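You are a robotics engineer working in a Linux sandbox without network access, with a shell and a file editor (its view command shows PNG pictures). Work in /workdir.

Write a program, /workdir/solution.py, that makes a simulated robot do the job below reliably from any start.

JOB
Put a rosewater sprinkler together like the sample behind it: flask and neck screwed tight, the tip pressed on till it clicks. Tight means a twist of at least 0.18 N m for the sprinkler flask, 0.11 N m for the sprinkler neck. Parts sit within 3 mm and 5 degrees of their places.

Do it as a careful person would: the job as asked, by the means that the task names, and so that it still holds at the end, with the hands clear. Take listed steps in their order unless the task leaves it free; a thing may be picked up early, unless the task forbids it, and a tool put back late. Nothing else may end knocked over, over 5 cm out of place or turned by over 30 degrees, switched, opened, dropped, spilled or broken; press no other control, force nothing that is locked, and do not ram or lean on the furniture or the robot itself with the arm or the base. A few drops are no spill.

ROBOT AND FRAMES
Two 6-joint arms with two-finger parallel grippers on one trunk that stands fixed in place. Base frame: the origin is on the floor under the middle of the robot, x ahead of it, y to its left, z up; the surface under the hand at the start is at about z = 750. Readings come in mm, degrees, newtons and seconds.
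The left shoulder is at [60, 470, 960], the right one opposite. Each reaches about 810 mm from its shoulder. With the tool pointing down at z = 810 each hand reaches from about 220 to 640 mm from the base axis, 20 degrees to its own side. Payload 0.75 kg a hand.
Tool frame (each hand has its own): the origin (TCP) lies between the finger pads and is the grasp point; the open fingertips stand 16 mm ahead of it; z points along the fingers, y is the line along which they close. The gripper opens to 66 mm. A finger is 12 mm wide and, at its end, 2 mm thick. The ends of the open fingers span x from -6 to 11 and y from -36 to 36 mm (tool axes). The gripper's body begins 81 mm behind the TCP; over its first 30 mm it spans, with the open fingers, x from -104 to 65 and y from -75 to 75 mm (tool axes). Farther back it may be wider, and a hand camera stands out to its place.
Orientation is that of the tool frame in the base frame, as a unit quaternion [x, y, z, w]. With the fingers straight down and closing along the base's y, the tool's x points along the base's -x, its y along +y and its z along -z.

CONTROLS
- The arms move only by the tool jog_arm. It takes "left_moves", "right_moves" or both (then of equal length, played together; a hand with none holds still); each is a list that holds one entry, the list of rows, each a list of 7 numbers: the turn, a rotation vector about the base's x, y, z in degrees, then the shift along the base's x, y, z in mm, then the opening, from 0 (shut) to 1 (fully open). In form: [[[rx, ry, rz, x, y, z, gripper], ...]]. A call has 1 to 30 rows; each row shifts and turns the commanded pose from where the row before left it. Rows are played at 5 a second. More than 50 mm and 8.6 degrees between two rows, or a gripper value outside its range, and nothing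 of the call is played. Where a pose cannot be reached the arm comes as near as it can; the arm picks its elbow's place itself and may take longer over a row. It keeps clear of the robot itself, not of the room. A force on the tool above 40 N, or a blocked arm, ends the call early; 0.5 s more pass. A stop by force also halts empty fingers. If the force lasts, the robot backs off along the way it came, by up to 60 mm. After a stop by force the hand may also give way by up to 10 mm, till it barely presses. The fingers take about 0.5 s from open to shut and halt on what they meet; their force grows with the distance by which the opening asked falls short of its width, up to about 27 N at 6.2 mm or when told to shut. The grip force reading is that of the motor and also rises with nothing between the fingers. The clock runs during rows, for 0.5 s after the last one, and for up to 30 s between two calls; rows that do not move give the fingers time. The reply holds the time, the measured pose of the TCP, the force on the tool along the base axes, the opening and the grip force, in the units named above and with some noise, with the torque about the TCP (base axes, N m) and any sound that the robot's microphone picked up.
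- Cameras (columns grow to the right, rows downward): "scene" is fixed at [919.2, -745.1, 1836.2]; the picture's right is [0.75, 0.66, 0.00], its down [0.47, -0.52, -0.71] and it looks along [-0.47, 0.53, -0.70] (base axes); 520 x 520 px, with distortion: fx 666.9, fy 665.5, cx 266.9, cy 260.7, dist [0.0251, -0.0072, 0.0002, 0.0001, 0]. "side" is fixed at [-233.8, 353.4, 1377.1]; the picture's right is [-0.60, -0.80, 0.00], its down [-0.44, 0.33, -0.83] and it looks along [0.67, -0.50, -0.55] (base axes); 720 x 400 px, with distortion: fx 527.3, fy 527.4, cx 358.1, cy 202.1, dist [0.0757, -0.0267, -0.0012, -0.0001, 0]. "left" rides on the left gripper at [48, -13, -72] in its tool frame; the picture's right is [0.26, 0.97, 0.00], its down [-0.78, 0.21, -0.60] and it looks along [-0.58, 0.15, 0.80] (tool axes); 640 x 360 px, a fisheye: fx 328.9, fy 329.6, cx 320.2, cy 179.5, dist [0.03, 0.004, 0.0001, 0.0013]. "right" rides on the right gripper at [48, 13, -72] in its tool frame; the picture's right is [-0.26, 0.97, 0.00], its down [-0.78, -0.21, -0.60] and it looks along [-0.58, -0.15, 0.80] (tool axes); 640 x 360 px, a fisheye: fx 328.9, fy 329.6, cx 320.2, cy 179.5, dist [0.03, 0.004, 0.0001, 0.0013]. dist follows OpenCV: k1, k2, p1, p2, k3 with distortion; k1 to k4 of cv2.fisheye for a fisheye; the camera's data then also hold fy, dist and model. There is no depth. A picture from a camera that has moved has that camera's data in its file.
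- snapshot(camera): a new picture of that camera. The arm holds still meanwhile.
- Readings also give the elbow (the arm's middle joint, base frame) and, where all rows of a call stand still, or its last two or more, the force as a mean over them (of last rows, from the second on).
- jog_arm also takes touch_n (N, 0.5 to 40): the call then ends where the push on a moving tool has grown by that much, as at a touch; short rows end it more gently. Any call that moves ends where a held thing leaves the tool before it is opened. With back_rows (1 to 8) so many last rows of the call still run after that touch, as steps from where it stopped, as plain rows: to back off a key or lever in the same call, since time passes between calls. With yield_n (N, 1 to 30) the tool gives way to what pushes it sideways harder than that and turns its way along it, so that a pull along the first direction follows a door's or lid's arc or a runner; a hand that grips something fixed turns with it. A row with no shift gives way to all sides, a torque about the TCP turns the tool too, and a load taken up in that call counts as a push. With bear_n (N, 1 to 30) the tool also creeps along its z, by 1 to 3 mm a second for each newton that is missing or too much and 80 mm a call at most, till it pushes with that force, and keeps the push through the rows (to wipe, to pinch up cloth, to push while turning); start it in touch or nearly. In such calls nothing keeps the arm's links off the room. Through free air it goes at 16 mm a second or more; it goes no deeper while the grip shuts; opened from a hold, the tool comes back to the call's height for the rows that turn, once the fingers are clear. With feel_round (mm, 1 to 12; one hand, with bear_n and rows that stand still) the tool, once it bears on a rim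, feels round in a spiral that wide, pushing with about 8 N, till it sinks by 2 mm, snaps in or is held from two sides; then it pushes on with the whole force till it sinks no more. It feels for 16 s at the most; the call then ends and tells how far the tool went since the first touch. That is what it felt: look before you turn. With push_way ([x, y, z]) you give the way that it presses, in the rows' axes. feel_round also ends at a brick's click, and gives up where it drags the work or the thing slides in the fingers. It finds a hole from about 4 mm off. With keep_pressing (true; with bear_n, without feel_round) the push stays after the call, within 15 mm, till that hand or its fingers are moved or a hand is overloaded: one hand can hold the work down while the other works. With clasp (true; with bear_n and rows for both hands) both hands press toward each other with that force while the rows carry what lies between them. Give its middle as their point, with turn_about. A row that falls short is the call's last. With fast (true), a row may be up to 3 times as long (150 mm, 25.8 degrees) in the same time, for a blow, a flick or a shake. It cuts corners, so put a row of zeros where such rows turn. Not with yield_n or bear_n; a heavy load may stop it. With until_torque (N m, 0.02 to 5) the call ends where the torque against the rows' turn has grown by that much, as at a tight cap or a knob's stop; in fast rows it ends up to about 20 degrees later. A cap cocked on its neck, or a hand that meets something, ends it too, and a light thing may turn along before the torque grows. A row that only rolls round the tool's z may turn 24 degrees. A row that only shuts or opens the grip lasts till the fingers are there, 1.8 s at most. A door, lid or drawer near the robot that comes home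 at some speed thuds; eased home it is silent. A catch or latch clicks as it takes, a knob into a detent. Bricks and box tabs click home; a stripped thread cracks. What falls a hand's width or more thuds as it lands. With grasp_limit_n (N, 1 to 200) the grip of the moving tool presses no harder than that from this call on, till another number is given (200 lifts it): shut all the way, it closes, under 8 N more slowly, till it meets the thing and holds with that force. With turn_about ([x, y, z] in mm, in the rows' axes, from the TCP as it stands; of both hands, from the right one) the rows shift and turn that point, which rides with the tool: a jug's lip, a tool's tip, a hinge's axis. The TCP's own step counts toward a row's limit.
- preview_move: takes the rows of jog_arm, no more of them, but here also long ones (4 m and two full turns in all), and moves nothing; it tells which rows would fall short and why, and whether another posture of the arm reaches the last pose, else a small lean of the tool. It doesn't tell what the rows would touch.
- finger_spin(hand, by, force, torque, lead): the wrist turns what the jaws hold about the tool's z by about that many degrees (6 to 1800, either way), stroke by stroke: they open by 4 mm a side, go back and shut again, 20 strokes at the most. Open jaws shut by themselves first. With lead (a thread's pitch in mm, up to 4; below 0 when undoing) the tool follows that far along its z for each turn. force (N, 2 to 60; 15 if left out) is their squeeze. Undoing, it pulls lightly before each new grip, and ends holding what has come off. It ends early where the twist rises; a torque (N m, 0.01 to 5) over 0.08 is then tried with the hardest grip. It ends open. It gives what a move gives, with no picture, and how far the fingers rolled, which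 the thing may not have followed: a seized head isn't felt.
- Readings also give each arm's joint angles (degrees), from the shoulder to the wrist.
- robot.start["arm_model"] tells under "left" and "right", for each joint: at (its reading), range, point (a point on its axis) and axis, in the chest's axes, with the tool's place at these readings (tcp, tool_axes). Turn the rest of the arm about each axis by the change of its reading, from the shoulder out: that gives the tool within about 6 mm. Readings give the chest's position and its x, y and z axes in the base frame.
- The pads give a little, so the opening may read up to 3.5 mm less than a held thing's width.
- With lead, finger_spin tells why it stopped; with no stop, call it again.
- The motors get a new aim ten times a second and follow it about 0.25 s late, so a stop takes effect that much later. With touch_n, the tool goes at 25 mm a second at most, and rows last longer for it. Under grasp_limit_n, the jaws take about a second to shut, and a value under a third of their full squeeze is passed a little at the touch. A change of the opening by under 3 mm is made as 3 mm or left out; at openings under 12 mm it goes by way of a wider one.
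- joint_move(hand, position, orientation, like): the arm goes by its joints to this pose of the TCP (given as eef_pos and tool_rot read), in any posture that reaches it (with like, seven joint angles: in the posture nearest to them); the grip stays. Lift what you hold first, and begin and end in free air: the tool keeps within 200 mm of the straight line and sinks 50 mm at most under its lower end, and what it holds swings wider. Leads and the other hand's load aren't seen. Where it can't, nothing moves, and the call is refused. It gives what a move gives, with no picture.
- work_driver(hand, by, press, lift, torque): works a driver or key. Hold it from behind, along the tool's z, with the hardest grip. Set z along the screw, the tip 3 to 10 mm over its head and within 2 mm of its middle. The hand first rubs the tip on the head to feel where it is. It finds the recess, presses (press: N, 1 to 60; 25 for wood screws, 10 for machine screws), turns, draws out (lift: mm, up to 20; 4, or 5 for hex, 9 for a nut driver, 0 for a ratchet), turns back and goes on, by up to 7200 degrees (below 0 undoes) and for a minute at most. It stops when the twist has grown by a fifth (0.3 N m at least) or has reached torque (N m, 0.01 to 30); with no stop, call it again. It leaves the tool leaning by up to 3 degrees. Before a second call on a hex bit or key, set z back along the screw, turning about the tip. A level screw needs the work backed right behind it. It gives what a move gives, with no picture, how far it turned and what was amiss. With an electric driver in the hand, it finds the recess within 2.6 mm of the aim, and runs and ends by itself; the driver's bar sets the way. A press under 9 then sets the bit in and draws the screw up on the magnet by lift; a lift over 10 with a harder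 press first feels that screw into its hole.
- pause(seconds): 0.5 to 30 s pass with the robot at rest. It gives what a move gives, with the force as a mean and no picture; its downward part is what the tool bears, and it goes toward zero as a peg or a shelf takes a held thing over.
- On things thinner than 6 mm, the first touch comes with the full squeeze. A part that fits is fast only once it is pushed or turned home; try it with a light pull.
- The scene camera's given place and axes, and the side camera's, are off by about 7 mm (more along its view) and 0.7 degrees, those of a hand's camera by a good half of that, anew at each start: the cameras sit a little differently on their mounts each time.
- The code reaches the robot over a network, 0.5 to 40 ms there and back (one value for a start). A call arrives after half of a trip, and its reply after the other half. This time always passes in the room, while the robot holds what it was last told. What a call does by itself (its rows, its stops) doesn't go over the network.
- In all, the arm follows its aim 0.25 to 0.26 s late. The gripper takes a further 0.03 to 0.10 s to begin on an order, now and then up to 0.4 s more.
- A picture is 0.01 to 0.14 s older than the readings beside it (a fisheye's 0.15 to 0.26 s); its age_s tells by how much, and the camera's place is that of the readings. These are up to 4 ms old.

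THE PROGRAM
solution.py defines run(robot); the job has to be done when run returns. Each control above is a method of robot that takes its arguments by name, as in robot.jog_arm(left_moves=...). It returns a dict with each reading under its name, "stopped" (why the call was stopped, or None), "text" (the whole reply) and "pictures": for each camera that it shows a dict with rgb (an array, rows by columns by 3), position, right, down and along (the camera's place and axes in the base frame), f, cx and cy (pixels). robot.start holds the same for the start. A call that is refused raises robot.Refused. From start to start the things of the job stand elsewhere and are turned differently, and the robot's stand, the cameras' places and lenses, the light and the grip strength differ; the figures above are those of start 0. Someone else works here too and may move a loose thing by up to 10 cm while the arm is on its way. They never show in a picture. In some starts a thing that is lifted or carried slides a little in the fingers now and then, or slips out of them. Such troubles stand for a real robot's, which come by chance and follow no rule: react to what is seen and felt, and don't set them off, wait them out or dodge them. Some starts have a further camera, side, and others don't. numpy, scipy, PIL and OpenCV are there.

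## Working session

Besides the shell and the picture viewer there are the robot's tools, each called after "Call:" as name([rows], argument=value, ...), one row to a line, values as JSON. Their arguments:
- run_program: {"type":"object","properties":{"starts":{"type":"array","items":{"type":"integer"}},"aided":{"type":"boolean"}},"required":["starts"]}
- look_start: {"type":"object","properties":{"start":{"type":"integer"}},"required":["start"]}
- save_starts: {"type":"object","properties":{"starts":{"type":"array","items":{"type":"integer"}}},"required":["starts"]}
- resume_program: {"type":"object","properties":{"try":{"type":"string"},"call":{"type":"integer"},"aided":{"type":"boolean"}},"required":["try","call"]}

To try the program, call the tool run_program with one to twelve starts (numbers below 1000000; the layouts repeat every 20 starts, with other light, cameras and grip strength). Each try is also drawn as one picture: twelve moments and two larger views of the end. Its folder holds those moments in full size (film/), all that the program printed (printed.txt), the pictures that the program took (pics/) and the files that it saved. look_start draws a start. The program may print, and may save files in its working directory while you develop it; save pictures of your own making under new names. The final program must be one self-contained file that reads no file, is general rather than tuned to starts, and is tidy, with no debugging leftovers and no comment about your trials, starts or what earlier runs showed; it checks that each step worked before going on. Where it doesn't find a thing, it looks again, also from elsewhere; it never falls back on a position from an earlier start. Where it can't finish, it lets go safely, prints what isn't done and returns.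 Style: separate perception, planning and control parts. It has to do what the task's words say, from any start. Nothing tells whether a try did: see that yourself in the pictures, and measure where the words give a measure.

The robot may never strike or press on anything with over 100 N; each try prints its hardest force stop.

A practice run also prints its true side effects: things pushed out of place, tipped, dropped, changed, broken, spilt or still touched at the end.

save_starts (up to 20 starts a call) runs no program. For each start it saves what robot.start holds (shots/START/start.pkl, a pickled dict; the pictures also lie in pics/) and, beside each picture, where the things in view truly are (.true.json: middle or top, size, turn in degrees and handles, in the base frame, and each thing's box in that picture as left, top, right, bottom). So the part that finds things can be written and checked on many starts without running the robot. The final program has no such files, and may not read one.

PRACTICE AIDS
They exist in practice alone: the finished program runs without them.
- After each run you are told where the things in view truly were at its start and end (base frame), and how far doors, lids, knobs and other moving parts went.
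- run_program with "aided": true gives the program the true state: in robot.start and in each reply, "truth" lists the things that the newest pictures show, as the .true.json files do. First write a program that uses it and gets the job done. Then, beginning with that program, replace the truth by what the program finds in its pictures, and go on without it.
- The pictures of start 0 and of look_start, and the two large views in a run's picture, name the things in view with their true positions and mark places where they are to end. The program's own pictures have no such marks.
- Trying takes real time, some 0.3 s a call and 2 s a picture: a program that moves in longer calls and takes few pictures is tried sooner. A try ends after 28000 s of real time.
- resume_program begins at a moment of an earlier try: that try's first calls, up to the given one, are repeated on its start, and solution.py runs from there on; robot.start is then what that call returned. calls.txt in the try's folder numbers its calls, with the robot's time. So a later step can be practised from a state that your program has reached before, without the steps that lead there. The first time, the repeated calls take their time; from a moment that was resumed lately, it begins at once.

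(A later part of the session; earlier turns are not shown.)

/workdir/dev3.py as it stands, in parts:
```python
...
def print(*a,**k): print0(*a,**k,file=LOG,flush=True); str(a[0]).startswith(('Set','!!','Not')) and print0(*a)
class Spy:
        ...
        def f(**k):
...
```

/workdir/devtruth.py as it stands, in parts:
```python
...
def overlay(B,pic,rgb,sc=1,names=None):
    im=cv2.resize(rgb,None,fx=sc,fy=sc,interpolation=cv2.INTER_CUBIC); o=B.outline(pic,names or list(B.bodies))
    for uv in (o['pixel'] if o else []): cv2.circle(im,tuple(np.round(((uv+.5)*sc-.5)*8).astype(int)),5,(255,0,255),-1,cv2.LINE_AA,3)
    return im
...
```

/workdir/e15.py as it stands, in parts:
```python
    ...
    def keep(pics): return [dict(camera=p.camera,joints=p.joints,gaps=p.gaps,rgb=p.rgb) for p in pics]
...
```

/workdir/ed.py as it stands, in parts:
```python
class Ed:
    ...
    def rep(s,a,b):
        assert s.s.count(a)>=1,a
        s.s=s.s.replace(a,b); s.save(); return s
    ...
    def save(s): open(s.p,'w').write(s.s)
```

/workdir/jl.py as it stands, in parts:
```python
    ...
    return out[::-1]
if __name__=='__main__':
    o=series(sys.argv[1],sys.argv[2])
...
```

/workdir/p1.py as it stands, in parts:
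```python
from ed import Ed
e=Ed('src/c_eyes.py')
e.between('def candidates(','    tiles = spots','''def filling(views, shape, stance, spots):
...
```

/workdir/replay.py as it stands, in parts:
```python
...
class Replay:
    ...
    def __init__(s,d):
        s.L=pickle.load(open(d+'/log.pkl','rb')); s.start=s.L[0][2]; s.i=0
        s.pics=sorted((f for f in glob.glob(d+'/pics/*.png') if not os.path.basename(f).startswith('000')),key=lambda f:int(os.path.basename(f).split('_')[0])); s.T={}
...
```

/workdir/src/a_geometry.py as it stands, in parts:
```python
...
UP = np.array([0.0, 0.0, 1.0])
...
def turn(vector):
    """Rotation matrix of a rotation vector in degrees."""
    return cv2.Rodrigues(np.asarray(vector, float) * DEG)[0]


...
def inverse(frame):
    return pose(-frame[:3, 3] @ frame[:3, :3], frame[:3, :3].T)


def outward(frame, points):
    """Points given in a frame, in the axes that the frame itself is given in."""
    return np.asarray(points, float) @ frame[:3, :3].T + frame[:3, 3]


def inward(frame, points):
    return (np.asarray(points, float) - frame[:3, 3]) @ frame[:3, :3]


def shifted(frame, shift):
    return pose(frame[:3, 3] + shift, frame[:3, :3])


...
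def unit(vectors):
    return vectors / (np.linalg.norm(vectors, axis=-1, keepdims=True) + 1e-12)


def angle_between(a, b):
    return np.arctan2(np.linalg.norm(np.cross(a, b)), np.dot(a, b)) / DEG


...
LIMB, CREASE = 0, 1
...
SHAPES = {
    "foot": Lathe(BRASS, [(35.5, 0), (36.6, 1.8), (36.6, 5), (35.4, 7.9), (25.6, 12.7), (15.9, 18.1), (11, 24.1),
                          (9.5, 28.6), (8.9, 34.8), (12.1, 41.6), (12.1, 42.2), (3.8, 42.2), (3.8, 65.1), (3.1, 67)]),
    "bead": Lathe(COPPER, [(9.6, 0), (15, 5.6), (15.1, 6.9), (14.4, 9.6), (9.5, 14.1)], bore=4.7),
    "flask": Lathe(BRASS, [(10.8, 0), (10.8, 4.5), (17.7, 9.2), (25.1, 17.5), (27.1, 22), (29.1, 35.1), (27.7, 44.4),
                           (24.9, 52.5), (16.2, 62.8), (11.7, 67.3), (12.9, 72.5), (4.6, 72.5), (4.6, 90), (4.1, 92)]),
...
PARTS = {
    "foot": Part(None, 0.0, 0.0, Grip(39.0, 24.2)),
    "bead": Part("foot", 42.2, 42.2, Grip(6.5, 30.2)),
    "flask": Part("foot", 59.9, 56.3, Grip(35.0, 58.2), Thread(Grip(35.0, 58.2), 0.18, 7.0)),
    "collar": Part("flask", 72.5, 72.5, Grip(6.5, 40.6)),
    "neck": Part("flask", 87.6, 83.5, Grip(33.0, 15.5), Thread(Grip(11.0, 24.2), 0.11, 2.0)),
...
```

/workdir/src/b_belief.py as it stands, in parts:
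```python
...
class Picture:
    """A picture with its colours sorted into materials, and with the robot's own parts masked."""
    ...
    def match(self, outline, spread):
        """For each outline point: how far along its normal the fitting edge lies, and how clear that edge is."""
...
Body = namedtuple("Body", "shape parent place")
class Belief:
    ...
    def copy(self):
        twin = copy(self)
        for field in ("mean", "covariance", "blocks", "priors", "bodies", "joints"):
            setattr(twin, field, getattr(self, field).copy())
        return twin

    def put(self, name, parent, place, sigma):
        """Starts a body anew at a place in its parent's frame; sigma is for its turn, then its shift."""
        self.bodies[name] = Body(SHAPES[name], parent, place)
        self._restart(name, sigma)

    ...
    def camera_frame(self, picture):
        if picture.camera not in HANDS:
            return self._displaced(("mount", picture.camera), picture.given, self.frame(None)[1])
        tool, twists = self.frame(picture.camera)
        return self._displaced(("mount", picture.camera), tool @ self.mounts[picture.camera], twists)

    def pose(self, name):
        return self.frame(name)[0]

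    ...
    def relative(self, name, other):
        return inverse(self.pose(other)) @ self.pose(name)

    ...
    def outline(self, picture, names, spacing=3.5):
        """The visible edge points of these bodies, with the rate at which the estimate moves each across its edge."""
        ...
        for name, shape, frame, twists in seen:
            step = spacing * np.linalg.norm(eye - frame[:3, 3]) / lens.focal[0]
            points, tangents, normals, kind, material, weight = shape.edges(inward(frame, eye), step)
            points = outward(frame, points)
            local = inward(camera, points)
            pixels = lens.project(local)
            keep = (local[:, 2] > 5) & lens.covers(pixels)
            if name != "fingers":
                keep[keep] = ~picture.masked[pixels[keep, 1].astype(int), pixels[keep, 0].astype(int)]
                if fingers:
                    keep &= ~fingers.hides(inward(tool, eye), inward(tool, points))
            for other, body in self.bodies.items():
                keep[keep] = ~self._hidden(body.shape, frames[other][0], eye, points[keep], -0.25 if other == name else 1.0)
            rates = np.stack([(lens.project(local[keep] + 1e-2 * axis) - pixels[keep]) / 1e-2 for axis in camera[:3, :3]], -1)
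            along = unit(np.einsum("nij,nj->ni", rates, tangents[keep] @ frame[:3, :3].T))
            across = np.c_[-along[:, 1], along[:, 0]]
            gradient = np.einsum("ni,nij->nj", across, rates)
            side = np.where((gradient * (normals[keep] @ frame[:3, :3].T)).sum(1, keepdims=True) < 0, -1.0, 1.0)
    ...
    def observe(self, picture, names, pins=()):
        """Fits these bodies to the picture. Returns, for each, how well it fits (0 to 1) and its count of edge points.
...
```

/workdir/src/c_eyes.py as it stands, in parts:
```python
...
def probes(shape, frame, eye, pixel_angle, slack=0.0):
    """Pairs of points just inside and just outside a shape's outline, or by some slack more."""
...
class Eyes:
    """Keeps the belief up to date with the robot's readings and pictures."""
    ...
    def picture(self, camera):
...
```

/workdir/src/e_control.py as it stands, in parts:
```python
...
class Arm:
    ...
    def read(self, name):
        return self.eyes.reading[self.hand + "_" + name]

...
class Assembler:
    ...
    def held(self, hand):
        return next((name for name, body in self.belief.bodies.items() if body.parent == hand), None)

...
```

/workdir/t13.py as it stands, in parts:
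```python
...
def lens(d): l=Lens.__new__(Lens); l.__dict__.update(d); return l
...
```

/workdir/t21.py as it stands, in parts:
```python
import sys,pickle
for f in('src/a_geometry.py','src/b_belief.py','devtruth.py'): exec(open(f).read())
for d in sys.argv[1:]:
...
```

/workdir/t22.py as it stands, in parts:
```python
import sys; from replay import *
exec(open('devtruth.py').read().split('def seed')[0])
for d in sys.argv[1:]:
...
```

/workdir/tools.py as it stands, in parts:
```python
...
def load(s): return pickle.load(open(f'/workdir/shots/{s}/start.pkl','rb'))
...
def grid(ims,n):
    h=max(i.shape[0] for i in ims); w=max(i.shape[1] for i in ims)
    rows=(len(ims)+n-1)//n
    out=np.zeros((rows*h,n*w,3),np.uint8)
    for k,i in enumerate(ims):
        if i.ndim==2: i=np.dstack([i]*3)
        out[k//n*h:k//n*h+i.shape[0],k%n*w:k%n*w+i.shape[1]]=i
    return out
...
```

View /workdir/v/a.png

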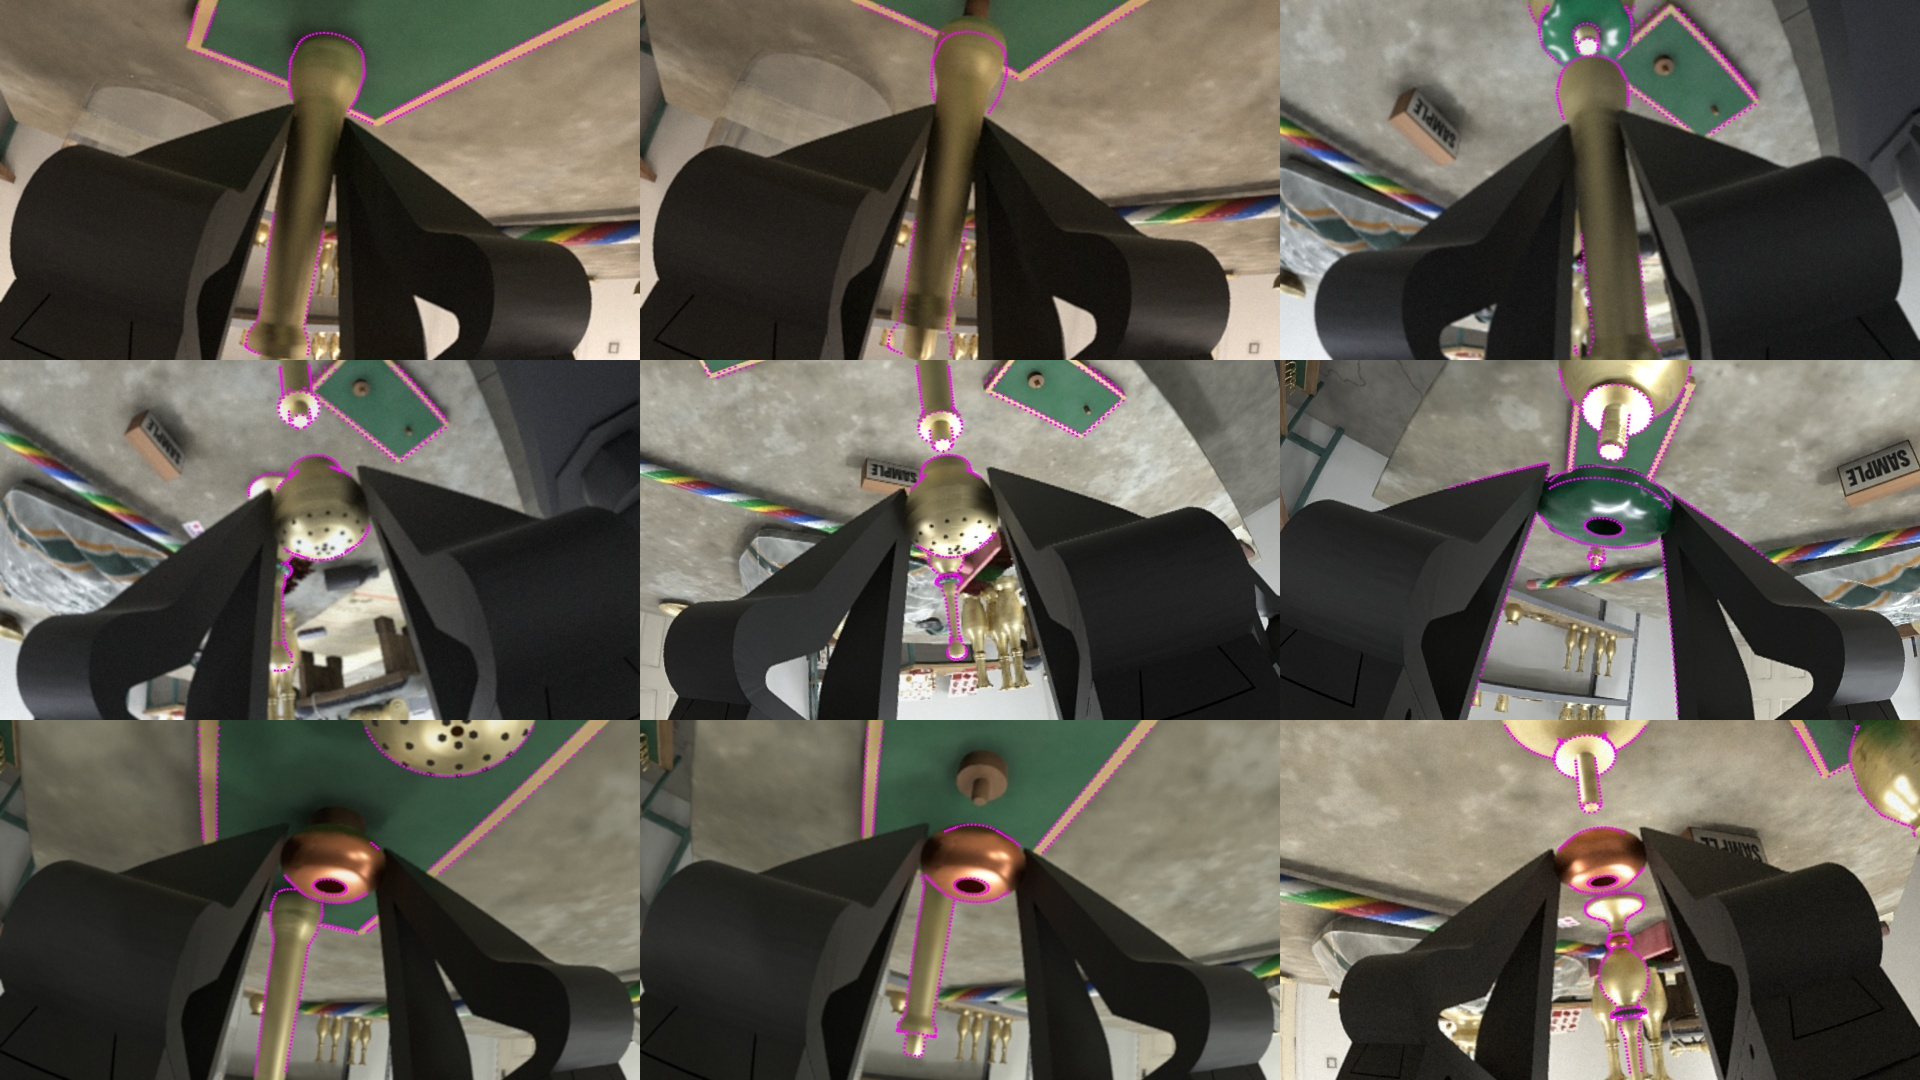

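```bash
cd /workdir && cat > p2.py <<'EOF'
from ed import Ed
e=Ed('src/b_belief.py')
e.rep('''                keep[keep] = ~picture.masked[pixels[keep, 1].astype(int), pixels[keep, 0].astype(int)]
                if fingers:''','''                if self.bodies[name].parent != picture.camera:
                    keep[keep] = ~picture.masked[pixels[keep, 1].astype(int), pixels[keep, 0].astype(int)]
                if fingers:''')
EOF
python p2.py; cat > t23.py <<'EOF'
import sys,time,json,pickle,glob
for f in('src/a_geometry.py','src/b_belief.py','src/c_eyes.py','devtruth.py'): exec(open(f).read())
exec(open('hold.py').read())
from tools import grid,save
def setup(r):
    S=STARTS.setdefault(r['run'],None) or pickle.load(open(r['run']+'/log.pkl','rb'))[0][2]; STARTS[r['run']]=S
    class F: start=S
    E=Eyes(F); B=E.belief; vars(B).update(pickle.loads(pickle.dumps(r['state']))); B.bodies={k:Body(SHAPES[k],*v) for k,v in r['bodies'].items()}
    data=json.load(open(r['file'][:-3]+'json')); data['rgb']=cv2.imread(r['file'])[...,::-1].copy()
    return E,B,Picture(r['hand'],data,r['joints'],r['gaps']),data['rgb']
STARTS={}
REC=[r for f in sorted(glob.glob('runs/034_*/held.pkl')) for r in pickle.load(open(f,'rb'))]
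def slid(r): s=int(r['run'].split('start')[1]); return (s,r['part']) in((5,'flask'),(9,'bead'),(12,'neck'),(12,'bead'),(2,'bead'))
IN_HAND=(1.5,1.5,.01,.8,.8,.7)
def err(a,b,part): return np.linalg.norm((a-b)[:2,3]),abs((a-b)[2,3]),angle_between(a[:3,2],b[:3,2])
if __name__=='__main__':
    mode=sys.argv[1]; rng=np.random.default_rng(0); ims=[]
    if mode=='real':
        for r in REC:
            if slid(r) and r['part'] in sys.argv[2:]:
                E,B,pic,rgb=setup(r); p=r['part']; h=r['hand']
                first=[q for q in REC if q['run']==r['run'] and q['part']==p and q['n']<=r['n'] and q['hand']==h][0]
                B.put(p,h,first['hold'] if r['run'].endswith(('9','5')) or p=='neck' else r['before'],IN_HAND); t=time.time(); E.trace_slide(pic,p); t=time.time()-t; f=B.observe(pic,list(B.bodies))[p]; H=B.relative(p,h)
                print(r['run'][9:],r['n'],p,outward(H,PARTS[p].carry.height*UP).round(1),(H[:2,2]*57.3).round(1),'tilt %.0f T %d'%(angle_between(B.pose(p)[:3,2],UP),r['tilt']),'gap',r['gap'],'fit %.2f was %.2f'%(f[0],r['fit'][0]),E.dbg,'%.1fs'%t)
                ims.append(overlay(B,pic,rgb,names=[p])[:,160:480])
        save('a',grid(ims[:18],6))
    else:
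        for p in sys.argv[2:]:
            rs=[r for r in REC if r['part']==p and not slid(r)]; out=[]
            for r in rs[::int(mode[1:])]:
                E,B,pic,rgb=setup(r); h=r['hand']; H0=r['hold']; piv=outward(H0,PARTS[p].carry.height*UP)
                B2=B.copy(); B2.put(p,h,H0,IN_HAND); B2.observe(pic,list(B.bodies)); H0=B2.relative(p,h)
                k=mode[0]=='s'; up=r['tool'][2,:3]*[1,0,1]
                rx,ry={'bead':(30,25),'collar':(20,25),'flask':(8,15),'tip':(15,20),'neck':(1,12)}[p]
                P=pose(piv+k*(up*rng.uniform(1,11 if p in('flask','neck','tip') else 6)+[rng.uniform(-2,2),0,0]),turn(k*rng.uniform(-1,1,3)*[rx,ry,0]))@pose(-piv)@H0
                B.put(p,h,P,IN_HAND); t=time.time(); E.trace_slide(pic,p); t=time.time()-t; B.observe(pic,list(B.bodies)); e=err(B.relative(p,h),H0,p); out.append(e)
                if e[0]>1.2 or e[1]>1.5 or e[2]>5: print('  ',r['run'][9:],r['n'],np.round(e,1),E.dbg); ims.append(overlay(B,pic,rgb,names=[p])[:,160:480])
            print(p,len(out),'median',np.median(out,0),'max',np.max(out,0),'%.1fs'%t,flush=True)
        if ims: save('a',grid(ims[:18],6))
EOF
cat > hold.py <<'EOF'
SLID=(4.0,4.0,0.01,1.2,1.2,1.2)
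def trace_slide(self,picture,part):
    belief,shape,hand=self.belief,SHAPES[part],picture.camera
    tool,hold,camera=belief.pose(hand),belief.relative(part,hand),belief.camera_frame(picture)[0]
    bare=copy(picture); bare.masked=np.zeros_like(picture.masked)
    pivot=outward(hold,PARTS[part].carry.height*UP)
    step=np.clip(330/shape.height,4,12)
    shifts=np.array(list(product(np.arange(-9,9.1,1.5),[0],np.arange(-3,15,1.5))))
    found=[]
    for rx,ry in product(np.arange(-3,4) if part!='neck' else [0],np.arange(-4,5)):
        place=pose(pivot,turn([rx*step,ry*step,0]))@pose(-pivot)@hold
        inner,outer=(p+shifts[:,None] for p in probes(shape,place,inward(tool,camera[:3,3]),1/picture.lens.focal[0],0.4))
        contrast=bare.contrast(inverse(tool)@camera,inner,outer,shape.material)[0].mean(1)
        found.append((contrast.max(),shifted(place,shifts[contrast.argmax()])))
    found.sort(key=lambda e:-e[0])
    res=[]
    for place,sigma in [(hold,IN_HAND)]+[(f[1],SLID) for f in found[:8]]:
        trial=belief.copy(); trial.put(part,hand,place,sigma); trial.observe(picture,[part])
        o=trial.outline(picture,[part]); m,q=picture.match(o,np.full(len(o['kind']),1.1)); a=q*(np.abs(m)<1.2); mine=o['name']==part
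        limb=a[mine&(o['kind']==LIMB)]; cr=a[mine&(o['kind']==CREASE)]
        res.append((limb.mean()+(cr.mean() if shape.bore and len(cr) else 0),trial.relative(part,hand),limb.mean(),cr.mean() if len(cr) else 0))
    best=max(res[1:],key=lambda e:e[0]); self.dbg='old %.2f/%.2f new %.2f/%.2f pre %.2f'%(*res[0][2:],*best[2:],found[0][0])
    if best[0]>1.15*res[0][0]: belief.put(part,hand,best[1],SLID); self.dbg+=' *'
Eyes.trace_slide=trace_slide
EOF
export OMP_NUM_THREADS=1; python t23.py real flask neck; cp v/a.png v/b.png; python t23.py real bead
```

```text
start12 118 neck [0.9 0.  9. ] [-33.4  -0.3] tilt 1 T 0 gap 14.4 fit 0.32 was 0.33 old 0.32/0.00 new 0.32/0.00 pre 0.57 0.6s
start12 119 neck [ 5.4  0.  14.9] [-33.3   0.1] tilt 0 T 0 gap 13.7 fit 0.36 was 0.09 old 0.12/0.00 new 0.35/0.00 pre 0.70 * 0.6s
start12 120 neck [ 5.3  0.  15. ] [-33.4   0.1] tilt 1 T 1 gap 13.7 fit 0.42 was 0.12 old 0.16/0.00 new 0.42/0.00 pre 0.67 * 0.7s
start12 122 neck [ 5.6 -0.  14.7] [-33.    0.1] tilt 36 T 37 gap 13.7 fit 0.39 was 0.17 old 0.16/0.00 new 0.39/0.00 pre 0.78 * 0.6s
start12 123 neck [ 5.4 -0.  14.8] [-33.3   0.1] tilt 26 T 26 gap 13.7 fit 0.35 was 0.19 old 0.17/0.00 new 0.35/0.00 pre 0.66 * 0.6s
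start12 129 neck [ 6.8 -0.  17.4] [-32.9  -0. ] tilt 21 T 21 gap 13.4 fit 0.39 was 0.13 old 0.14/0.00 new 0.39/0.00 pre 0.73 * 0.7s
start12 130 neck [ 6.8 -0.  17.6] [-33.1   0. ] tilt 36 T 36 gap 13.4 fit 0.38 was 0.11 old 0.10/0.00 new 0.38/0.00 pre 0.76 * 0.6s
start12 131 neck [ 5.9  0.1 13.5] [-33.7   0.2] tilt 2 T 3 gap 13.4 fit 0.40 was 0.30 old 0.13/0.00 new 0.40/0.00 pre 0.70 * 0.6s
start12 133 neck [ 5.9  0.1 13.6] [-33.4   0.1] tilt 3 T 3 gap 13.4 fit 0.39 was 0.35 old 0.14/0.00 new 0.39/0.00 pre 0.69 * 0.6s
start5 33 flask [0.4 0.  9.6] [-10.9   0.2] tilt 1 T 0 gap 56.1 fit 0.29 was 0.29 old 0.29/0.26 new 0.30/0.24 pre 0.65 1.3s
start5 34 flask [ 3.1  0.1 18.8] [-10.8  -0.4] tilt 1 T 1 gap 55.7 fit 0.31 was 0.10 old 0.08/0.03 new 0.31/0.24 pre 0.72 * 1.4s
start5 35 flask [ 3.2 -0.  18.7] [-10.7  -0.2] tilt 3 T 4 gap 55.7 fit 0.35 was 0.10 old 0.09/0.04 new 0.34/0.24 pre 0.71 * 1.3s
start5 37 flask [ 3.9 -0.  21.7] [-12.1  -0.2] tilt 13 T 14 gap 55.4 fit 0.34 was 0.06 old 0.05/0.05 new 0.33/0.23 pre 0.68 * 1.3s
start5 38 flask [ 3.9  0.1 21.8] [-12.2  -0.5] tilt 3 T 4 gap 55.4 fit 0.31 was 0.05 old 0.06/0.05 new 0.32/0.24 pre 0.65 * 1.4s
start5 43 flask [ 4.   0.  21.8] [-12.8  -0.2] tilt 2 T 1 gap 55.4 fit 0.34 was 0.06 old 0.07/0.04 new 0.33/0.29 pre 0.72 * 1.3s
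start5 44 flask [ 4.1  0.1 22. ] [-13.4  -0.3] tilt 14 T 15 gap 55.4 fit 0.35 was 0.05 old 0.04/0.06 new 0.35/0.22 pre 0.79 * 1.4s
start5 45 flask [ 3.9  0.1 22.3] [-13.4  -0.2] tilt 14 T 15 gap 55.4 fit 0.33 was 0.06 old 0.06/0.05 new 0.34/0.24 pre 0.74 * 1.4s
start5 46 flask [ 4.   0.2 22.2] [-13.6  -0.6] tilt 4 T 5 gap 55.4 fit 0.31 was 0.05 old 0.05/0.05 new 0.32/0.08 pre 0.65 * 1.4s
start5 51 flask [ 4.1  0.1 22.1] [-14.   -0.3] tilt 1 T 2 gap 55.4 fit 0.33 was 0.07 old 0.06/0.07 new 0.32/0.33 pre 0.68 * 1.3s
start5 52 flask [ 4.2  0.2 22.3] [-14.6  -0.4] tilt 15 T 16 gap 55.4 fit 0.35 was 0.05 old 0.05/0.06 new 0.35/0.23 pre 0.78 * 1.4s
start5 53 flask [ 4.2  0.1 22.3] [-14.7  -0.2] tilt 16 T 17 gap 55.4 fit 0.33 was 0.06 old 0.06/0.03 new 0.33/0.24 pre 0.76 * 1.3s
start5 54 flask [ 4.2  0.2 22.2] [-14.8  -0.6] tilt 6 T 6 gap 55.4 fit 0.33 was 0.05 old 0.06/0.06 new 0.34/0.22 pre 0.65 * 1.4s
start12 15 bead [0.1 0.2 9.8] [-26.5   0.4] tilt 1 T 2 gap 29.5 fit 0.25 was 0.41 old 0.26/0.15 new 0.22/0.19 pre 0.82 0.6s
start12 16 bead [ 3.4 -0.5  5.6] [-28.9   1.4] tilt 4 T 2 gap 29.5 fit 0.34 was 0.31 old 0.22/0.15 new 0.32/0.13 pre 0.88 * 0.6s
start12 34 bead [ 2.5  0.2 14.5] [-19.2  -2. ] tilt 2 T 0 gap 29.3 fit 0.52 was 0.63 old 0.52/0.14 new 0.53/0.13 pre 0.61 0.6s
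start12 35 bead [ 3.1  0.  14.3] [-17.8  -2.9] tilt 1 T 1 gap 29.3 fit 0.48 was 0.63 old 0.47/0.09 new 0.54/0.08 pre 0.93 0.6s
start12 53 bead [ 2.4  0.5 12.4] [-29.6   0.5] tilt 2 T 0 gap 29.3 fit 0.34 was 0.42 old 0.34/0.11 new 0.34/0.17 pre 0.81 0.6s
start12 54 bead [ 2.3  0.3 12.3] [-30.    0.5] tilt 1 T 0 gap 29.3 fit 0.44 was 0.52 old 0.41/0.10 new 0.43/0.15 pre 0.89 0.6s
start12 55 bead [ 2.2  0.1 12.4] [-30.1  -1.5] tilt 1 T 3 gap 29.3 fit 0.40 was 0.50 old 0.40/0.20 new 0.49/0.19 pre 0.89 0.6s
start12 57 bead [ 2.4  0.1 12.2] [-30.5  -1.3] tilt 1 T 3 gap 29.3 fit 0.40 was 0.49 old 0.41/0.23 new 0.42/0.26 pre 0.90 0.6s
start12 59 bead [ 2.5  0.2 12.1] [-30.7  -1.3] tilt 1 T 3 gap 29.3 fit 0.39 was 0.43 old 0.38/0.24 new 0.45/0.21 pre 0.85 0.6s
start12 61 bead [ 2.3  0.2 12.2] [-31.4  -1.3] tilt 0 T 3 gap 29.3 fit 0.39 was 0.45 old 0.39/0.23 new 0.45/0.19 pre 0.87 0.6s
start12 63 bead [ 2.2  0.1 12.2] [-31.8  -1.4] tilt 1 T 3 gap 29.3 fit 0.41 was 0.51 old 0.42/0.19 new 0.41/0.24 pre 0.89 0.6s
start12 65 bead [ 2.1  0.  12.3] [-32.2  -1.5] tilt 0 T 3 gap 29.3 fit 0.41 was 0.48 old 0.42/0.19 new 0.37/0.27 pre 0.89 0.6s
start12 67 bead [ 2.1  0.  12.3] [-32.1  -1.3] tilt 1 T 2 gap 29.3 fit 0.37 was 0.45 old 0.37/0.20 new 0.45/0.16 pre 0.85 0.6s
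start12 69 bead [ 2.2  0.1 12.3] [-31.9  -1.5] tilt 1 T 3 gap 29.3 fit 0.26 was 0.30 old 0.26/0.24 new 0.37/0.09 pre 0.72 0.6s
start2 26 bead [0.8 0.1 9.2] [-26.5   0.4] tilt 1 T 0 gap 29.7 fit 0.25 was 0.38 old 0.25/0.14 new 0.21/0.15 pre 0.82 0.6s
start2 27 bead [-0.4  0.6 11.8] [-16.4  -1.1] tilt 11 T 1 gap 29.7 fit 0.28 was 0.30 old 0.24/0.06 new 0.28/0.20 pre 0.87 * 0.6s
start2 44 bead [ 1.9  0.1 10.2] [-27.2   0.1] tilt 0 T 1 gap 29.5 fit 0.28 was 0.46 old 0.27/0.14 new 0.23/0.14 pre 0.84 0.6s
start2 45 bead [2.5 0.  9.8] [-26.9   0.2] tilt 1 T 1 gap 29.5 fit 0.23 was 0.32 old 0.26/0.14 new 0.29/0.07 pre 0.85 0.6s
start2 46 bead [ 1.7  0.5 13.5] [-18.8  -9.1] tilt 13 T 9 gap 29.0 fit 0.50 was 0.34 old 0.28/0.20 new 0.50/0.16 pre 0.98 * 0.6s
start2 48 bead [ 1.5  0.6 13.9] [-18.4  -9.3] tilt 12 T 6 gap 29.0 fit 0.50 was 0.40 old 0.33/0.18 new 0.50/0.18 pre 0.98 * 0.6s
start2 50 bead [ 2.1  0.4 12.9] [-19.8  -8.9] tilt 10 T 5 gap 29.0 fit 0.47 was 0.36 old 0.36/0.18 new 0.49/0.17 pre 0.95 * 0.6s
start2 52 bead [ 3.9 -0.2 10.1] [-27.   -5.5] tilt 1 T 5 gap 29.0 fit 0.36 was 0.46 old 0.36/0.19 new 0.45/0.18 pre 0.96 0.6s
start2 54 bead [ 3.7 -0.1 10.5] [-26.5  -6.6] tilt 2 T 5 gap 29.0 fit 0.44 was 0.50 old 0.43/0.20 new 0.48/0.17 pre 0.97 0.6s
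start2 56 bead [ 3.3  0.  11. ] [-25.5  -7.4] tilt 1 T 4 gap 29.0 fit 0.46 was 0.50 old 0.45/0.21 new 0.49/0.20 pre 0.97 0.7s
start2 58 bead [ 3.2  0.  11.2] [-25.   -7.7] tilt 1 T 5 gap 29.0 fit 0.44 was 0.50 old 0.45/0.20 new 0.48/0.21 pre 0.96 0.6s
start2 60 bead [ 3.6  0.1 11.8] [-14.6 -11.4] tilt 12 T 4 gap 29.0 fit 0.38 was 0.39 old 0.34/0.00 new 0.37/0.11 pre 0.72 * 0.6s
start9 19 bead [-0.2  0.1  8.5] [-19.    0.3] tilt 1 T 0 gap 29.2 fit 0.36 was 0.58 old 0.35/0.14 new 0.35/0.14 pre 0.88 0.6s
start9 20 bead [-2.5  0.6 12.6] [-9.3 -1.1] tilt 10 T 1 gap 29.2 fit 0.30 was 0.35 old 0.31/0.08 new 0.31/0.16 pre 0.91 * 0.6s
start9 21 bead [ 1.7 -0.1 12.3] [-9.1 21.1] tilt 23 T 22 gap 27.2 fit 0.35 was 0.08 old 0.11/0.04 new 0.32/0.13 pre 0.84 * 0.6s
start9 22 bead [ 0.   0.4 14.7] [-7.7 17.9] tilt 20 T 29 gap 27.2 fit 0.38 was 0.12 old 0.13/0.04 new 0.37/0.17 pre 0.98 * 0.6s
start9 23 bead [ 1.5 -0.3 12.6] [-11.5  19.9] tilt 20 T 25 gap 27.2 fit 0.45 was 0.14 old 0.13/0.04 new 0.42/0.14 pre 0.97 * 0.6s
start9 28 bead [ 1.6 -0.2 12.7] [-9.8 21.6] tilt 22 T 23 gap 27.2 fit 0.38 was 0.14 old 0.11/0.02 new 0.37/0.14 pre 0.98 * 0.6s
start9 29 bead [ 3.2 -0.7 10.1] [-16.   20.1] tilt 27 T 30 gap 27.2 fit 0.47 was 0.10 old 0.06/0.02 new 0.44/0.09 pre 0.92 * 0.6s
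start9 30 bead [ 0.3  0.6 14.6] [-6.2 18.4] tilt 27 T 24 gap 27.2 fit 0.40 was 0.16 old 0.15/0.03 new 0.40/0.11 pre 0.95 * 0.6s
start9 31 bead [ 1.3  1.8 11.5] [-12.2  21.5] tilt 22 T 24 gap 27.2 fit 0.50 was 0.30 old 0.10/0.07 new 0.50/0.00 pre 0.62 * 0.6s
start9 33 bead [ 1.8  1.8 10.8] [-13.1  21.5] tilt 22 T 24 gap 27.2 fit 0.50 was 0.30 old 0.08/0.03 new 0.47/0.00 pre 0.63 * 0.7s
start9 35 bead [4.1 1.4 7.3] [-18.5  24.4] tilt 25 T 23 gap 27.2 fit 0.39 was 0.31 old 0.20/0.08 new 0.31/0.13 pre 0.64 * 0.6s
start9 37 bead [ 6.9  0.5 10.6] [13.9 33.4] tilt 48 T 65 gap 19.5 fit 0.20 was 0.10 old 0.02/0.04 new 0.22/0.07 pre 0.43 * 0.7s
start9 39 bead [ 5.6 -0.5 20.1] [ 6.5 36.4] tilt 46 T 91 gap 13.8 fit 0.21 was 0.01 old 0.01/0.02 new 0.16/0.11 pre 0.45 * 0.6s
start9 40 bead [ 5.9  2.6 19.3] [25.3 37.7] tilt 51 T 90 gap 13.8 fit 0.17 was 0.02 old 0.02/0.02 new 0.15/0.04 pre 0.50 * 0.6s
start9 41 bead [ 4.8 -0.4 19.9] [ 4.3 35.7] tilt 41 T 91 gap 13.8 fit 0.15 was 0.02 old 0.01/0.02 new 0.16/0.08 pre 0.53 * 0.6s
start9 46 bead [ 5.6 -0.1 18.7] [22.7 33.1] tilt 53 T 90 gap 13.8 fit 0.16 was 0.02 old 0.02/0.02 new 0.16/0.07 pre 0.51 * 0.6s
start9 47 bead [ 5.  -0.1 20.1] [ 5.4 36.4] tilt 40 T 91 gap 13.8 fit 0.16 was 0.02 old 0.02/0.02 new 0.13/0.11 pre 0.45 * 0.6s
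start9 48 bead [-0.8  0.1 20.9] [-16.3  34.5] tilt 37 T 91 gap 13.8 fit 0.09 was 0.02 old 0.02/0.04 new 0.09/0.11 pre 0.46 * 0.6s
start9 49 bead [ 5.3  2.4 17.5] [24.3 38.1] tilt 61 T 91 gap 13.8 fit 0.16 was 0.10 old 0.02/0.02 new 0.14/0.08 pre 0.42 * 0.6s
start9 51 bead [ 4.7 -0.1 19.3] [ 3.  36.5] tilt 39 T 90 gap 13.8 fit 0.15 was 0.10 old 0.02/0.01 new 0.16/0.06 pre 0.50 * 0.6s
start9 52 bead [ 4.4 -0.5 18.1] [ 4.9 35.2] tilt 41 T 91 gap 13.8 fit 0.16 was 0.11 old 0.02/0.01 new 0.13/0.10 pre 0.54 * 0.5s
```

```bash
cd /workdir && cat > hold.py <<'EOF'
import os
SLID=(4.0,4.0,0.01,0.8,0.8,1.0)
def trace_slide(self,picture,part):
    belief,shape,hand=self.belief,SHAPES[part],picture.camera
    tool,hold,camera=belief.pose(hand),belief.relative(part,hand),belief.camera_frame(picture)[0]
    bare=copy(picture); bare.masked=np.zeros_like(picture.masked)
    pivot=outward(hold,PARTS[part].carry.height*UP)
    step=np.clip(330/shape.height,4,10)
    shifts=np.array(list(product(np.arange(-9,9.1,1),[0],np.arange(-3,15,1))))
    down=unit(-tool[2,:3]*[1,0,1]); aside=np.linalg.norm(shifts-np.maximum(shifts@down,0)[:,None]*down,axis=1)
    found=[]
    for rx,ry in product(np.arange(-3,4) if part!='neck' else [0],np.arange(-3,4)):
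        place=pose(pivot,turn([rx*step,ry*step,0]))@pose(-pivot)@hold
        inner,outer=(p+shifts[:,None] for p in probes(shape,place,inward(tool,camera[:3,3]),1/picture.lens.focal[0],0.2))
        contrast=bare.contrast(inverse(tool)@camera,inner,outer,shape.material)[0].mean(1)/(1+(aside/7)**2)
        found.append((contrast.max(),shifted(place,shifts[contrast.argmax()]),aside[contrast.argmax()]))
    found.sort(key=lambda e:-e[0])
    res=[]
    for place,sigma in [(hold,IN_HAND)]+[(f[1],SLID) for f in found[:10]]:
        trial=belief.copy(); trial.put(part,hand,place,sigma); trial.observe(picture,[part])
        o=trial.outline(picture,[part]); m,q=picture.match(o,np.full(len(o['kind']),1.1)); a=q*(np.abs(m)<1.2); mine=o['name']==part
        limb=a[mine&(o['kind']==LIMB)]; cr=a[mine&(o['kind']==CREASE)]
        H=trial.relative(part,hand); sh=outward(H,PARTS[part].carry.height*UP)-pivot; asd=np.linalg.norm(sh-max(sh@down,0)*down)
        res.append(((limb.mean()+(cr.mean() if shape.bore and len(cr) else 0))/(1+(asd/7)**2),H,limb.mean(),cr.mean() if len(cr) else 0,asd))
    best=max(res[1:],key=lambda e:e[0]); self.dbg='old %.2f/%.2f/%.1f new %.2f/%.2f/%.1f pre %.2f'%(*res[0][2:],*best[2:],found[0][0])
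    if best[0]>1.15*res[0][0]: belief.put(part,hand,best[1],SLID); self.dbg+=' *'
Eyes.trace_slide=trace_slide
EOF
export OMP_NUM_THREADS=1; python t23.py real bead | grep -v "gap 1" | grep -v "start12 [56]"; python t23.py z1 bead collar tip; python t23.py s1 bead collar tip
```

```text
start12 15 bead [0.1 0.2 9.8] [-26.5   0.4] tilt 1 T 2 gap 29.5 fit 0.25 was 0.41 old 0.26/0.15/0.5 new 0.23/0.17/0.4 pre 0.74 0.8s
start12 16 bead [-0.4  0.3 11.5] [-16.6  -0.2] tilt 10 T 2 gap 29.5 fit 0.30 was 0.31 old 0.22/0.15/0.8 new 0.30/0.20/1.5 pre 0.79 * 0.8s
start12 34 bead [ 2.5  0.2 14.5] [-19.2  -2. ] tilt 2 T 0 gap 29.3 fit 0.52 was 0.63 old 0.52/0.14/0.0 new 0.51/0.14/0.1 pre 0.57 0.7s
start12 35 bead [ 3.1  0.  14.3] [-17.8  -2.9] tilt 1 T 1 gap 29.3 fit 0.48 was 0.63 old 0.47/0.09/0.8 new 0.55/0.08/0.5 pre 0.89 0.9s
start2 26 bead [0.8 0.1 9.2] [-26.5   0.4] tilt 1 T 0 gap 29.7 fit 0.25 was 0.38 old 0.25/0.14/0.7 new 0.26/0.12/1.2 pre 0.72 0.8s
start2 27 bead [ 0.5  0.2 10.3] [-19.4  -0.8] tilt 8 T 1 gap 29.7 fit 0.28 was 0.30 old 0.24/0.06/0.7 new 0.26/0.17/0.7 pre 0.81 * 0.8s
start2 44 bead [ 1.9  0.1 10.2] [-27.2   0.1] tilt 0 T 1 gap 29.5 fit 0.28 was 0.46 old 0.27/0.14/0.7 new 0.25/0.12/1.1 pre 0.69 0.8s
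start2 45 bead [2.5 0.  9.8] [-26.9   0.2] tilt 1 T 1 gap 29.5 fit 0.23 was 0.32 old 0.26/0.14/0.6 new 0.22/0.22/0.4 pre 0.79 0.8s
start2 46 bead [ 2.4  0.3 12.3] [-20.6  -8.9] tilt 12 T 9 gap 29.0 fit 0.50 was 0.34 old 0.28/0.20/0.9 new 0.51/0.17/2.0 pre 0.96 * 0.8s
start2 48 bead [ 3.4  0.  10.8] [-23.1  -8. ] tilt 7 T 6 gap 29.0 fit 0.52 was 0.40 old 0.33/0.18/0.2 new 0.50/0.16/0.9 pre 0.95 * 0.8s
start2 50 bead [ 4.2 -0.3  9.7] [-26.7  -4.7] tilt 2 T 5 gap 29.0 fit 0.36 was 0.36 old 0.36/0.18/0.2 new 0.46/0.16/0.2 pre 0.89 0.9s
start2 52 bead [ 3.9 -0.2 10.1] [-27.   -5.5] tilt 1 T 5 gap 29.0 fit 0.36 was 0.46 old 0.36/0.19/0.3 new 0.45/0.14/0.2 pre 0.90 0.8s
start2 54 bead [ 3.7 -0.1 10.5] [-26.5  -6.6] tilt 2 T 5 gap 29.0 fit 0.44 was 0.50 old 0.43/0.20/0.2 new 0.49/0.17/0.2 pre 0.92 0.8s
start2 56 bead [ 3.3  0.  11. ] [-25.5  -7.4] tilt 1 T 4 gap 29.0 fit 0.46 was 0.50 old 0.45/0.21/0.1 new 0.49/0.18/0.2 pre 0.92 0.8s
start2 58 bead [ 3.2  0.  11.2] [-25.   -7.7] tilt 1 T 5 gap 29.0 fit 0.44 was 0.50 old 0.45/0.20/0.1 new 0.49/0.21/0.2 pre 0.92 0.8s
start2 60 bead [ 3.3  0.3 12.2] [-14.1 -10.6] tilt 12 T 4 gap 29.0 fit 0.38 was 0.39 old 0.34/0.00/0.4 new 0.39/0.09/0.2 pre 0.71 * 0.8s
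start9 19 bead [-0.2  0.1  8.5] [-19.    0.3] tilt 1 T 0 gap 29.2 fit 0.36 was 0.58 old 0.35/0.14/0.2 new 0.35/0.14/1.0 pre 0.83 0.8s
start9 20 bead [ 0.3 -0.1  8.3] [-18.8  -0.1] tilt 0 T 1 gap 29.2 fit 0.30 was 0.35 old 0.31/0.08/0.5 new 0.33/0.16/2.7 pre 0.86 0.8s
start9 21 bead [ 1.   0.3 13.4] [-7.8 19.9] tilt 23 T 22 gap 27.2 fit 0.34 was 0.08 old 0.11/0.04/1.4 new 0.33/0.16/0.8 pre 0.83 * 0.8s
start9 22 bead [ 0.1  0.1 14.5] [-7.6 19.5] tilt 21 T 29 gap 27.2 fit 0.37 was 0.12 old 0.13/0.04/1.6 new 0.37/0.18/0.3 pre 0.89 * 0.8s
start9 23 bead [ 0.8  0.  13.7] [-9.8 19.7] tilt 20 T 25 gap 27.2 fit 0.40 was 0.14 old 0.13/0.04/1.7 new 0.42/0.18/0.2 pre 0.90 * 0.8s
start9 28 bead [ 1.1 -0.1 13.2] [-9.6 20.4] tilt 21 T 23 gap 27.2 fit 0.37 was 0.14 old 0.11/0.02/1.6 new 0.37/0.15/0.1 pre 0.91 * 0.9s
start9 29 bead [ 0.9  0.1 13.6] [-9.3 19.7] tilt 23 T 30 gap 27.2 fit 0.42 was 0.10 old 0.06/0.02/2.2 new 0.43/0.14/1.1 pre 0.83 * 0.8s
start9 30 bead [ 2.  -0.2 11.7] [-10.5  20.2] tilt 25 T 24 gap 27.2 fit 0.48 was 0.16 old 0.15/0.03/1.3 new 0.48/0.00/0.4 pre 0.89 * 0.8s
start9 31 bead [ 0.4  2.  12.8] [-10.3  21.2] tilt 22 T 24 gap 27.2 fit 0.49 was 0.30 old 0.10/0.07/1.3 new 0.49/0.05/2.0 pre 0.48 * 0.9s
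start9 33 bead [ 0.4  2.  12.8] [-10.2  21.3] tilt 23 T 24 gap 27.2 fit 0.49 was 0.30 old 0.08/0.03/1.5 new 0.49/0.04/2.1 pre 0.44 * 0.8s
start9 35 bead [ 0.4  2.1 12.8] [-9.9 21.1] tilt 22 T 23 gap 27.2 fit 0.48 was 0.31 old 0.20/0.08/1.2 new 0.46/0.07/2.1 pre 0.46 * 0.9s
bead 30 median [0.08 0.08 0.25] max [1.01 1.28 4.8 ] 0.8s
   start12 111 [2.3 1.9 9.5] old 0.15/0.09/0.0 new 0.17/0.14/1.8 pre 0.46 *
collar 36 median [0.06 0.09 0.23] max [2.31 1.93 9.5 ] 1.3s
   start7 106 [ 5.7  2.5 19.5] old 0.13/0.00/0.2 new 0.15/0.00/0.7 pre 0.42 *
tip 34 median [0.02 0.03 0.16] max [ 5.69  2.52 19.54] 0.8s
   start0 21 [1.7 1.2 6.8] old 0.14/0.08/2.3 new 0.43/0.10/0.7 pre 0.67 *
   start0 25 [1.  0.9 5.1] old 0.30/0.04/2.1 new 0.42/0.08/1.0 pre 0.66 *
   start0 27 [1.4 3.  6.8] old 0.17/0.08/1.7 new 0.49/0.19/0.4 pre 0.71 *
   start5 19 [1.1 1.5 2.6] old 0.11/0.03/1.8 new 0.48/0.18/0.4 pre 0.85 *
   start7 20 [2.4 2.8 4.5] old 0.15/0.08/1.8 new 0.54/0.15/1.8 pre 0.85 *
   start7 24 [1.5 1.9 3.1] old 0.20/0.04/1.8 new 0.56/0.13/0.3 pre 0.87 *
bead 30 median [0.69 0.79 1.76] max [2.37 2.97 6.85] 0.8s
   start0 61 [1.1 1.8 3. ] old 0.08/0.06/1.4 new 0.09/0.13/0.4 pre 0.28 *
   start0 67 [ 1.2  1.2 10.6] old 0.15/0.13/1.6 new 0.18/0.15/1.9 pre 0.45 *
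   start0 69 [0.9 0.6 6.1] old 0.10/0.09/0.5 new 0.16/0.11/0.9 pre 0.47 *
   start11 68 [ 3.5  1.  17. ] old 0.09/0.09/1.2 new 0.21/0.11/0.6 pre 0.46 *
   start12 103 [0.8 1.8 6.4] old 0.10/0.06/1.7 new 0.16/0.08/1.0 pre 0.37 *
   start12 104 [2.  3.3 4.3] old 0.14/0.06/0.9 new 0.15/0.11/0.7 pre 0.41 *
   start12 105 [1.  2.7 2.4] old 0.07/0.07/0.7 new 0.17/0.08/0.1 pre 0.45 *
   start12 109 [1.2 1.7 3.8] old 0.13/0.04/1.9 new 0.16/0.08/1.0 pre 0.41 *
   start12 111 [ 2.6  1.4 12.5] old 0.11/0.09/1.7 new 0.16/0.10/0.5 pre 0.44 *
   start2 102 [ 3.1  0.5 15.2] old 0.10/0.07/1.0 new 0.15/0.08/0.5 pre 0.31 *
   start2 104 [1.3 0.7 6.9] old 0.08/0.05/2.0 new 0.19/0.10/1.2 pre 0.45 *
   start2 106 [0.8 1.5 2.7] old 0.14/0.04/0.4 new 0.17/0.11/1.8 pre 0.46 *
   start2 108 [1.7 2.9 4.1] old 0.11/0.06/1.4 new 0.19/0.11/0.9 pre 0.43 *
   start2 110 [0.9 1.6 2.9] old 0.12/0.10/0.2 new 0.18/0.11/0.8 pre 0.47 *
   start7 60 [1.8 1.4 6.7] old 0.11/0.07/0.5 new 0.14/0.13/0.3 pre 0.31 *
   start7 64 [1.4 1.8 4. ] old 0.14/0.07/2.1 new 0.19/0.16/0.3 pre 0.51 *
   start8 63 [1.1 1.8 1.1] old 0.08/0.07/0.8 new 0.17/0.09/1.0 pre 0.43 *
   start8 65 [ 2.3  0.2 14.3] old 0.09/0.04/0.8 new 0.17/0.10/0.5 pre 0.37 *
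collar 36 median [0.94 0.86 2.94] max [ 3.52  3.34 16.98] 1.3s
   start11 106 [ 7.3  2.9 29.2] old 0.04/0.00/0.4 new 0.12/0.00/0.4 pre 0.31 *
   start2 142 [ 3.9  0.7 14.1] old 0.06/0.00/1.0 new 0.27/0.00/0.9 pre 0.58 *
   start2 146 [10.9  0.7 37.9] old 0.02/0.00/0.7 new 0.27/0.00/0.5 pre 0.67 *
   start2 148 [ 5.2  1.5 17.1] old 0.02/0.00/0.7 new 0.24/0.00/1.4 pre 0.62 *
   start2 150 [ 4.6  1.1 15.6] old 0.03/0.00/1.2 new 0.25/0.00/1.3 pre 0.57 *
   start2 152 [ 9.9  1.2 33. ] old 0.03/0.00/0.5 new 0.24/0.00/0.2 pre 0.68 *
   start2 154 [ 4.   1.  13.8] old 0.04/0.00/1.4 new 0.27/0.00/0.8 pre 0.71 *
   start2 156 [ 4.5  1.1 15.2] old 0.10/0.00/2.2 new 0.26/0.00/0.7 pre 0.72 *
   start2 158 [ 9.4  0.9 31.3] old 0.02/0.00/1.6 new 0.23/0.00/0.7 pre 0.60 *
   start7 106 [ 4.4  2.2 14.6] old 0.04/0.00/0.4 new 0.16/0.00/1.8 pre 0.42 *
   start7 112 [ 7.2  3.  22.6] old 0.06/0.00/0.6 new 0.19/0.00/0.4 pre 0.49 *
   start8 112 [1.3 3.  1.1] old 0.05/0.00/1.2 new 0.25/0.00/2.3 pre 0.42 *
tip 34 median [0.42 0.62 1.27] max [10.92  3.04 37.94] 0.8s
```

```bash
cd /workdir && cat > t24.py <<'EOF'
import sys; sys.argv=['x']+sys.argv[1:]
__name__='m'; exec(open('t23.py').read())
ims=[]
for p in sys.argv[1:]:
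    rs=[r for r in REC if r['part']==p and not slid(r)]
    for r in [rs[i] for i in (1,8,14,21)]:
        E,B,pic,rgb=setup(r); o=B.outline(pic,[p]); c=o['pixel'][o['name']==p].mean(0).astype(int); sc=3
        im=overlay(B,pic,np.uint8(255*(rgb/255)**.7),sc=sc,names=[p]); ims.append(im[(c[1]-62)*sc:(c[1]+62)*sc,(c[0]-80)*sc:(c[0]+80)*sc])
save('a',grid(ims,4))
EOF
python t24.py bead collar tip
```

```text
(no output)
```

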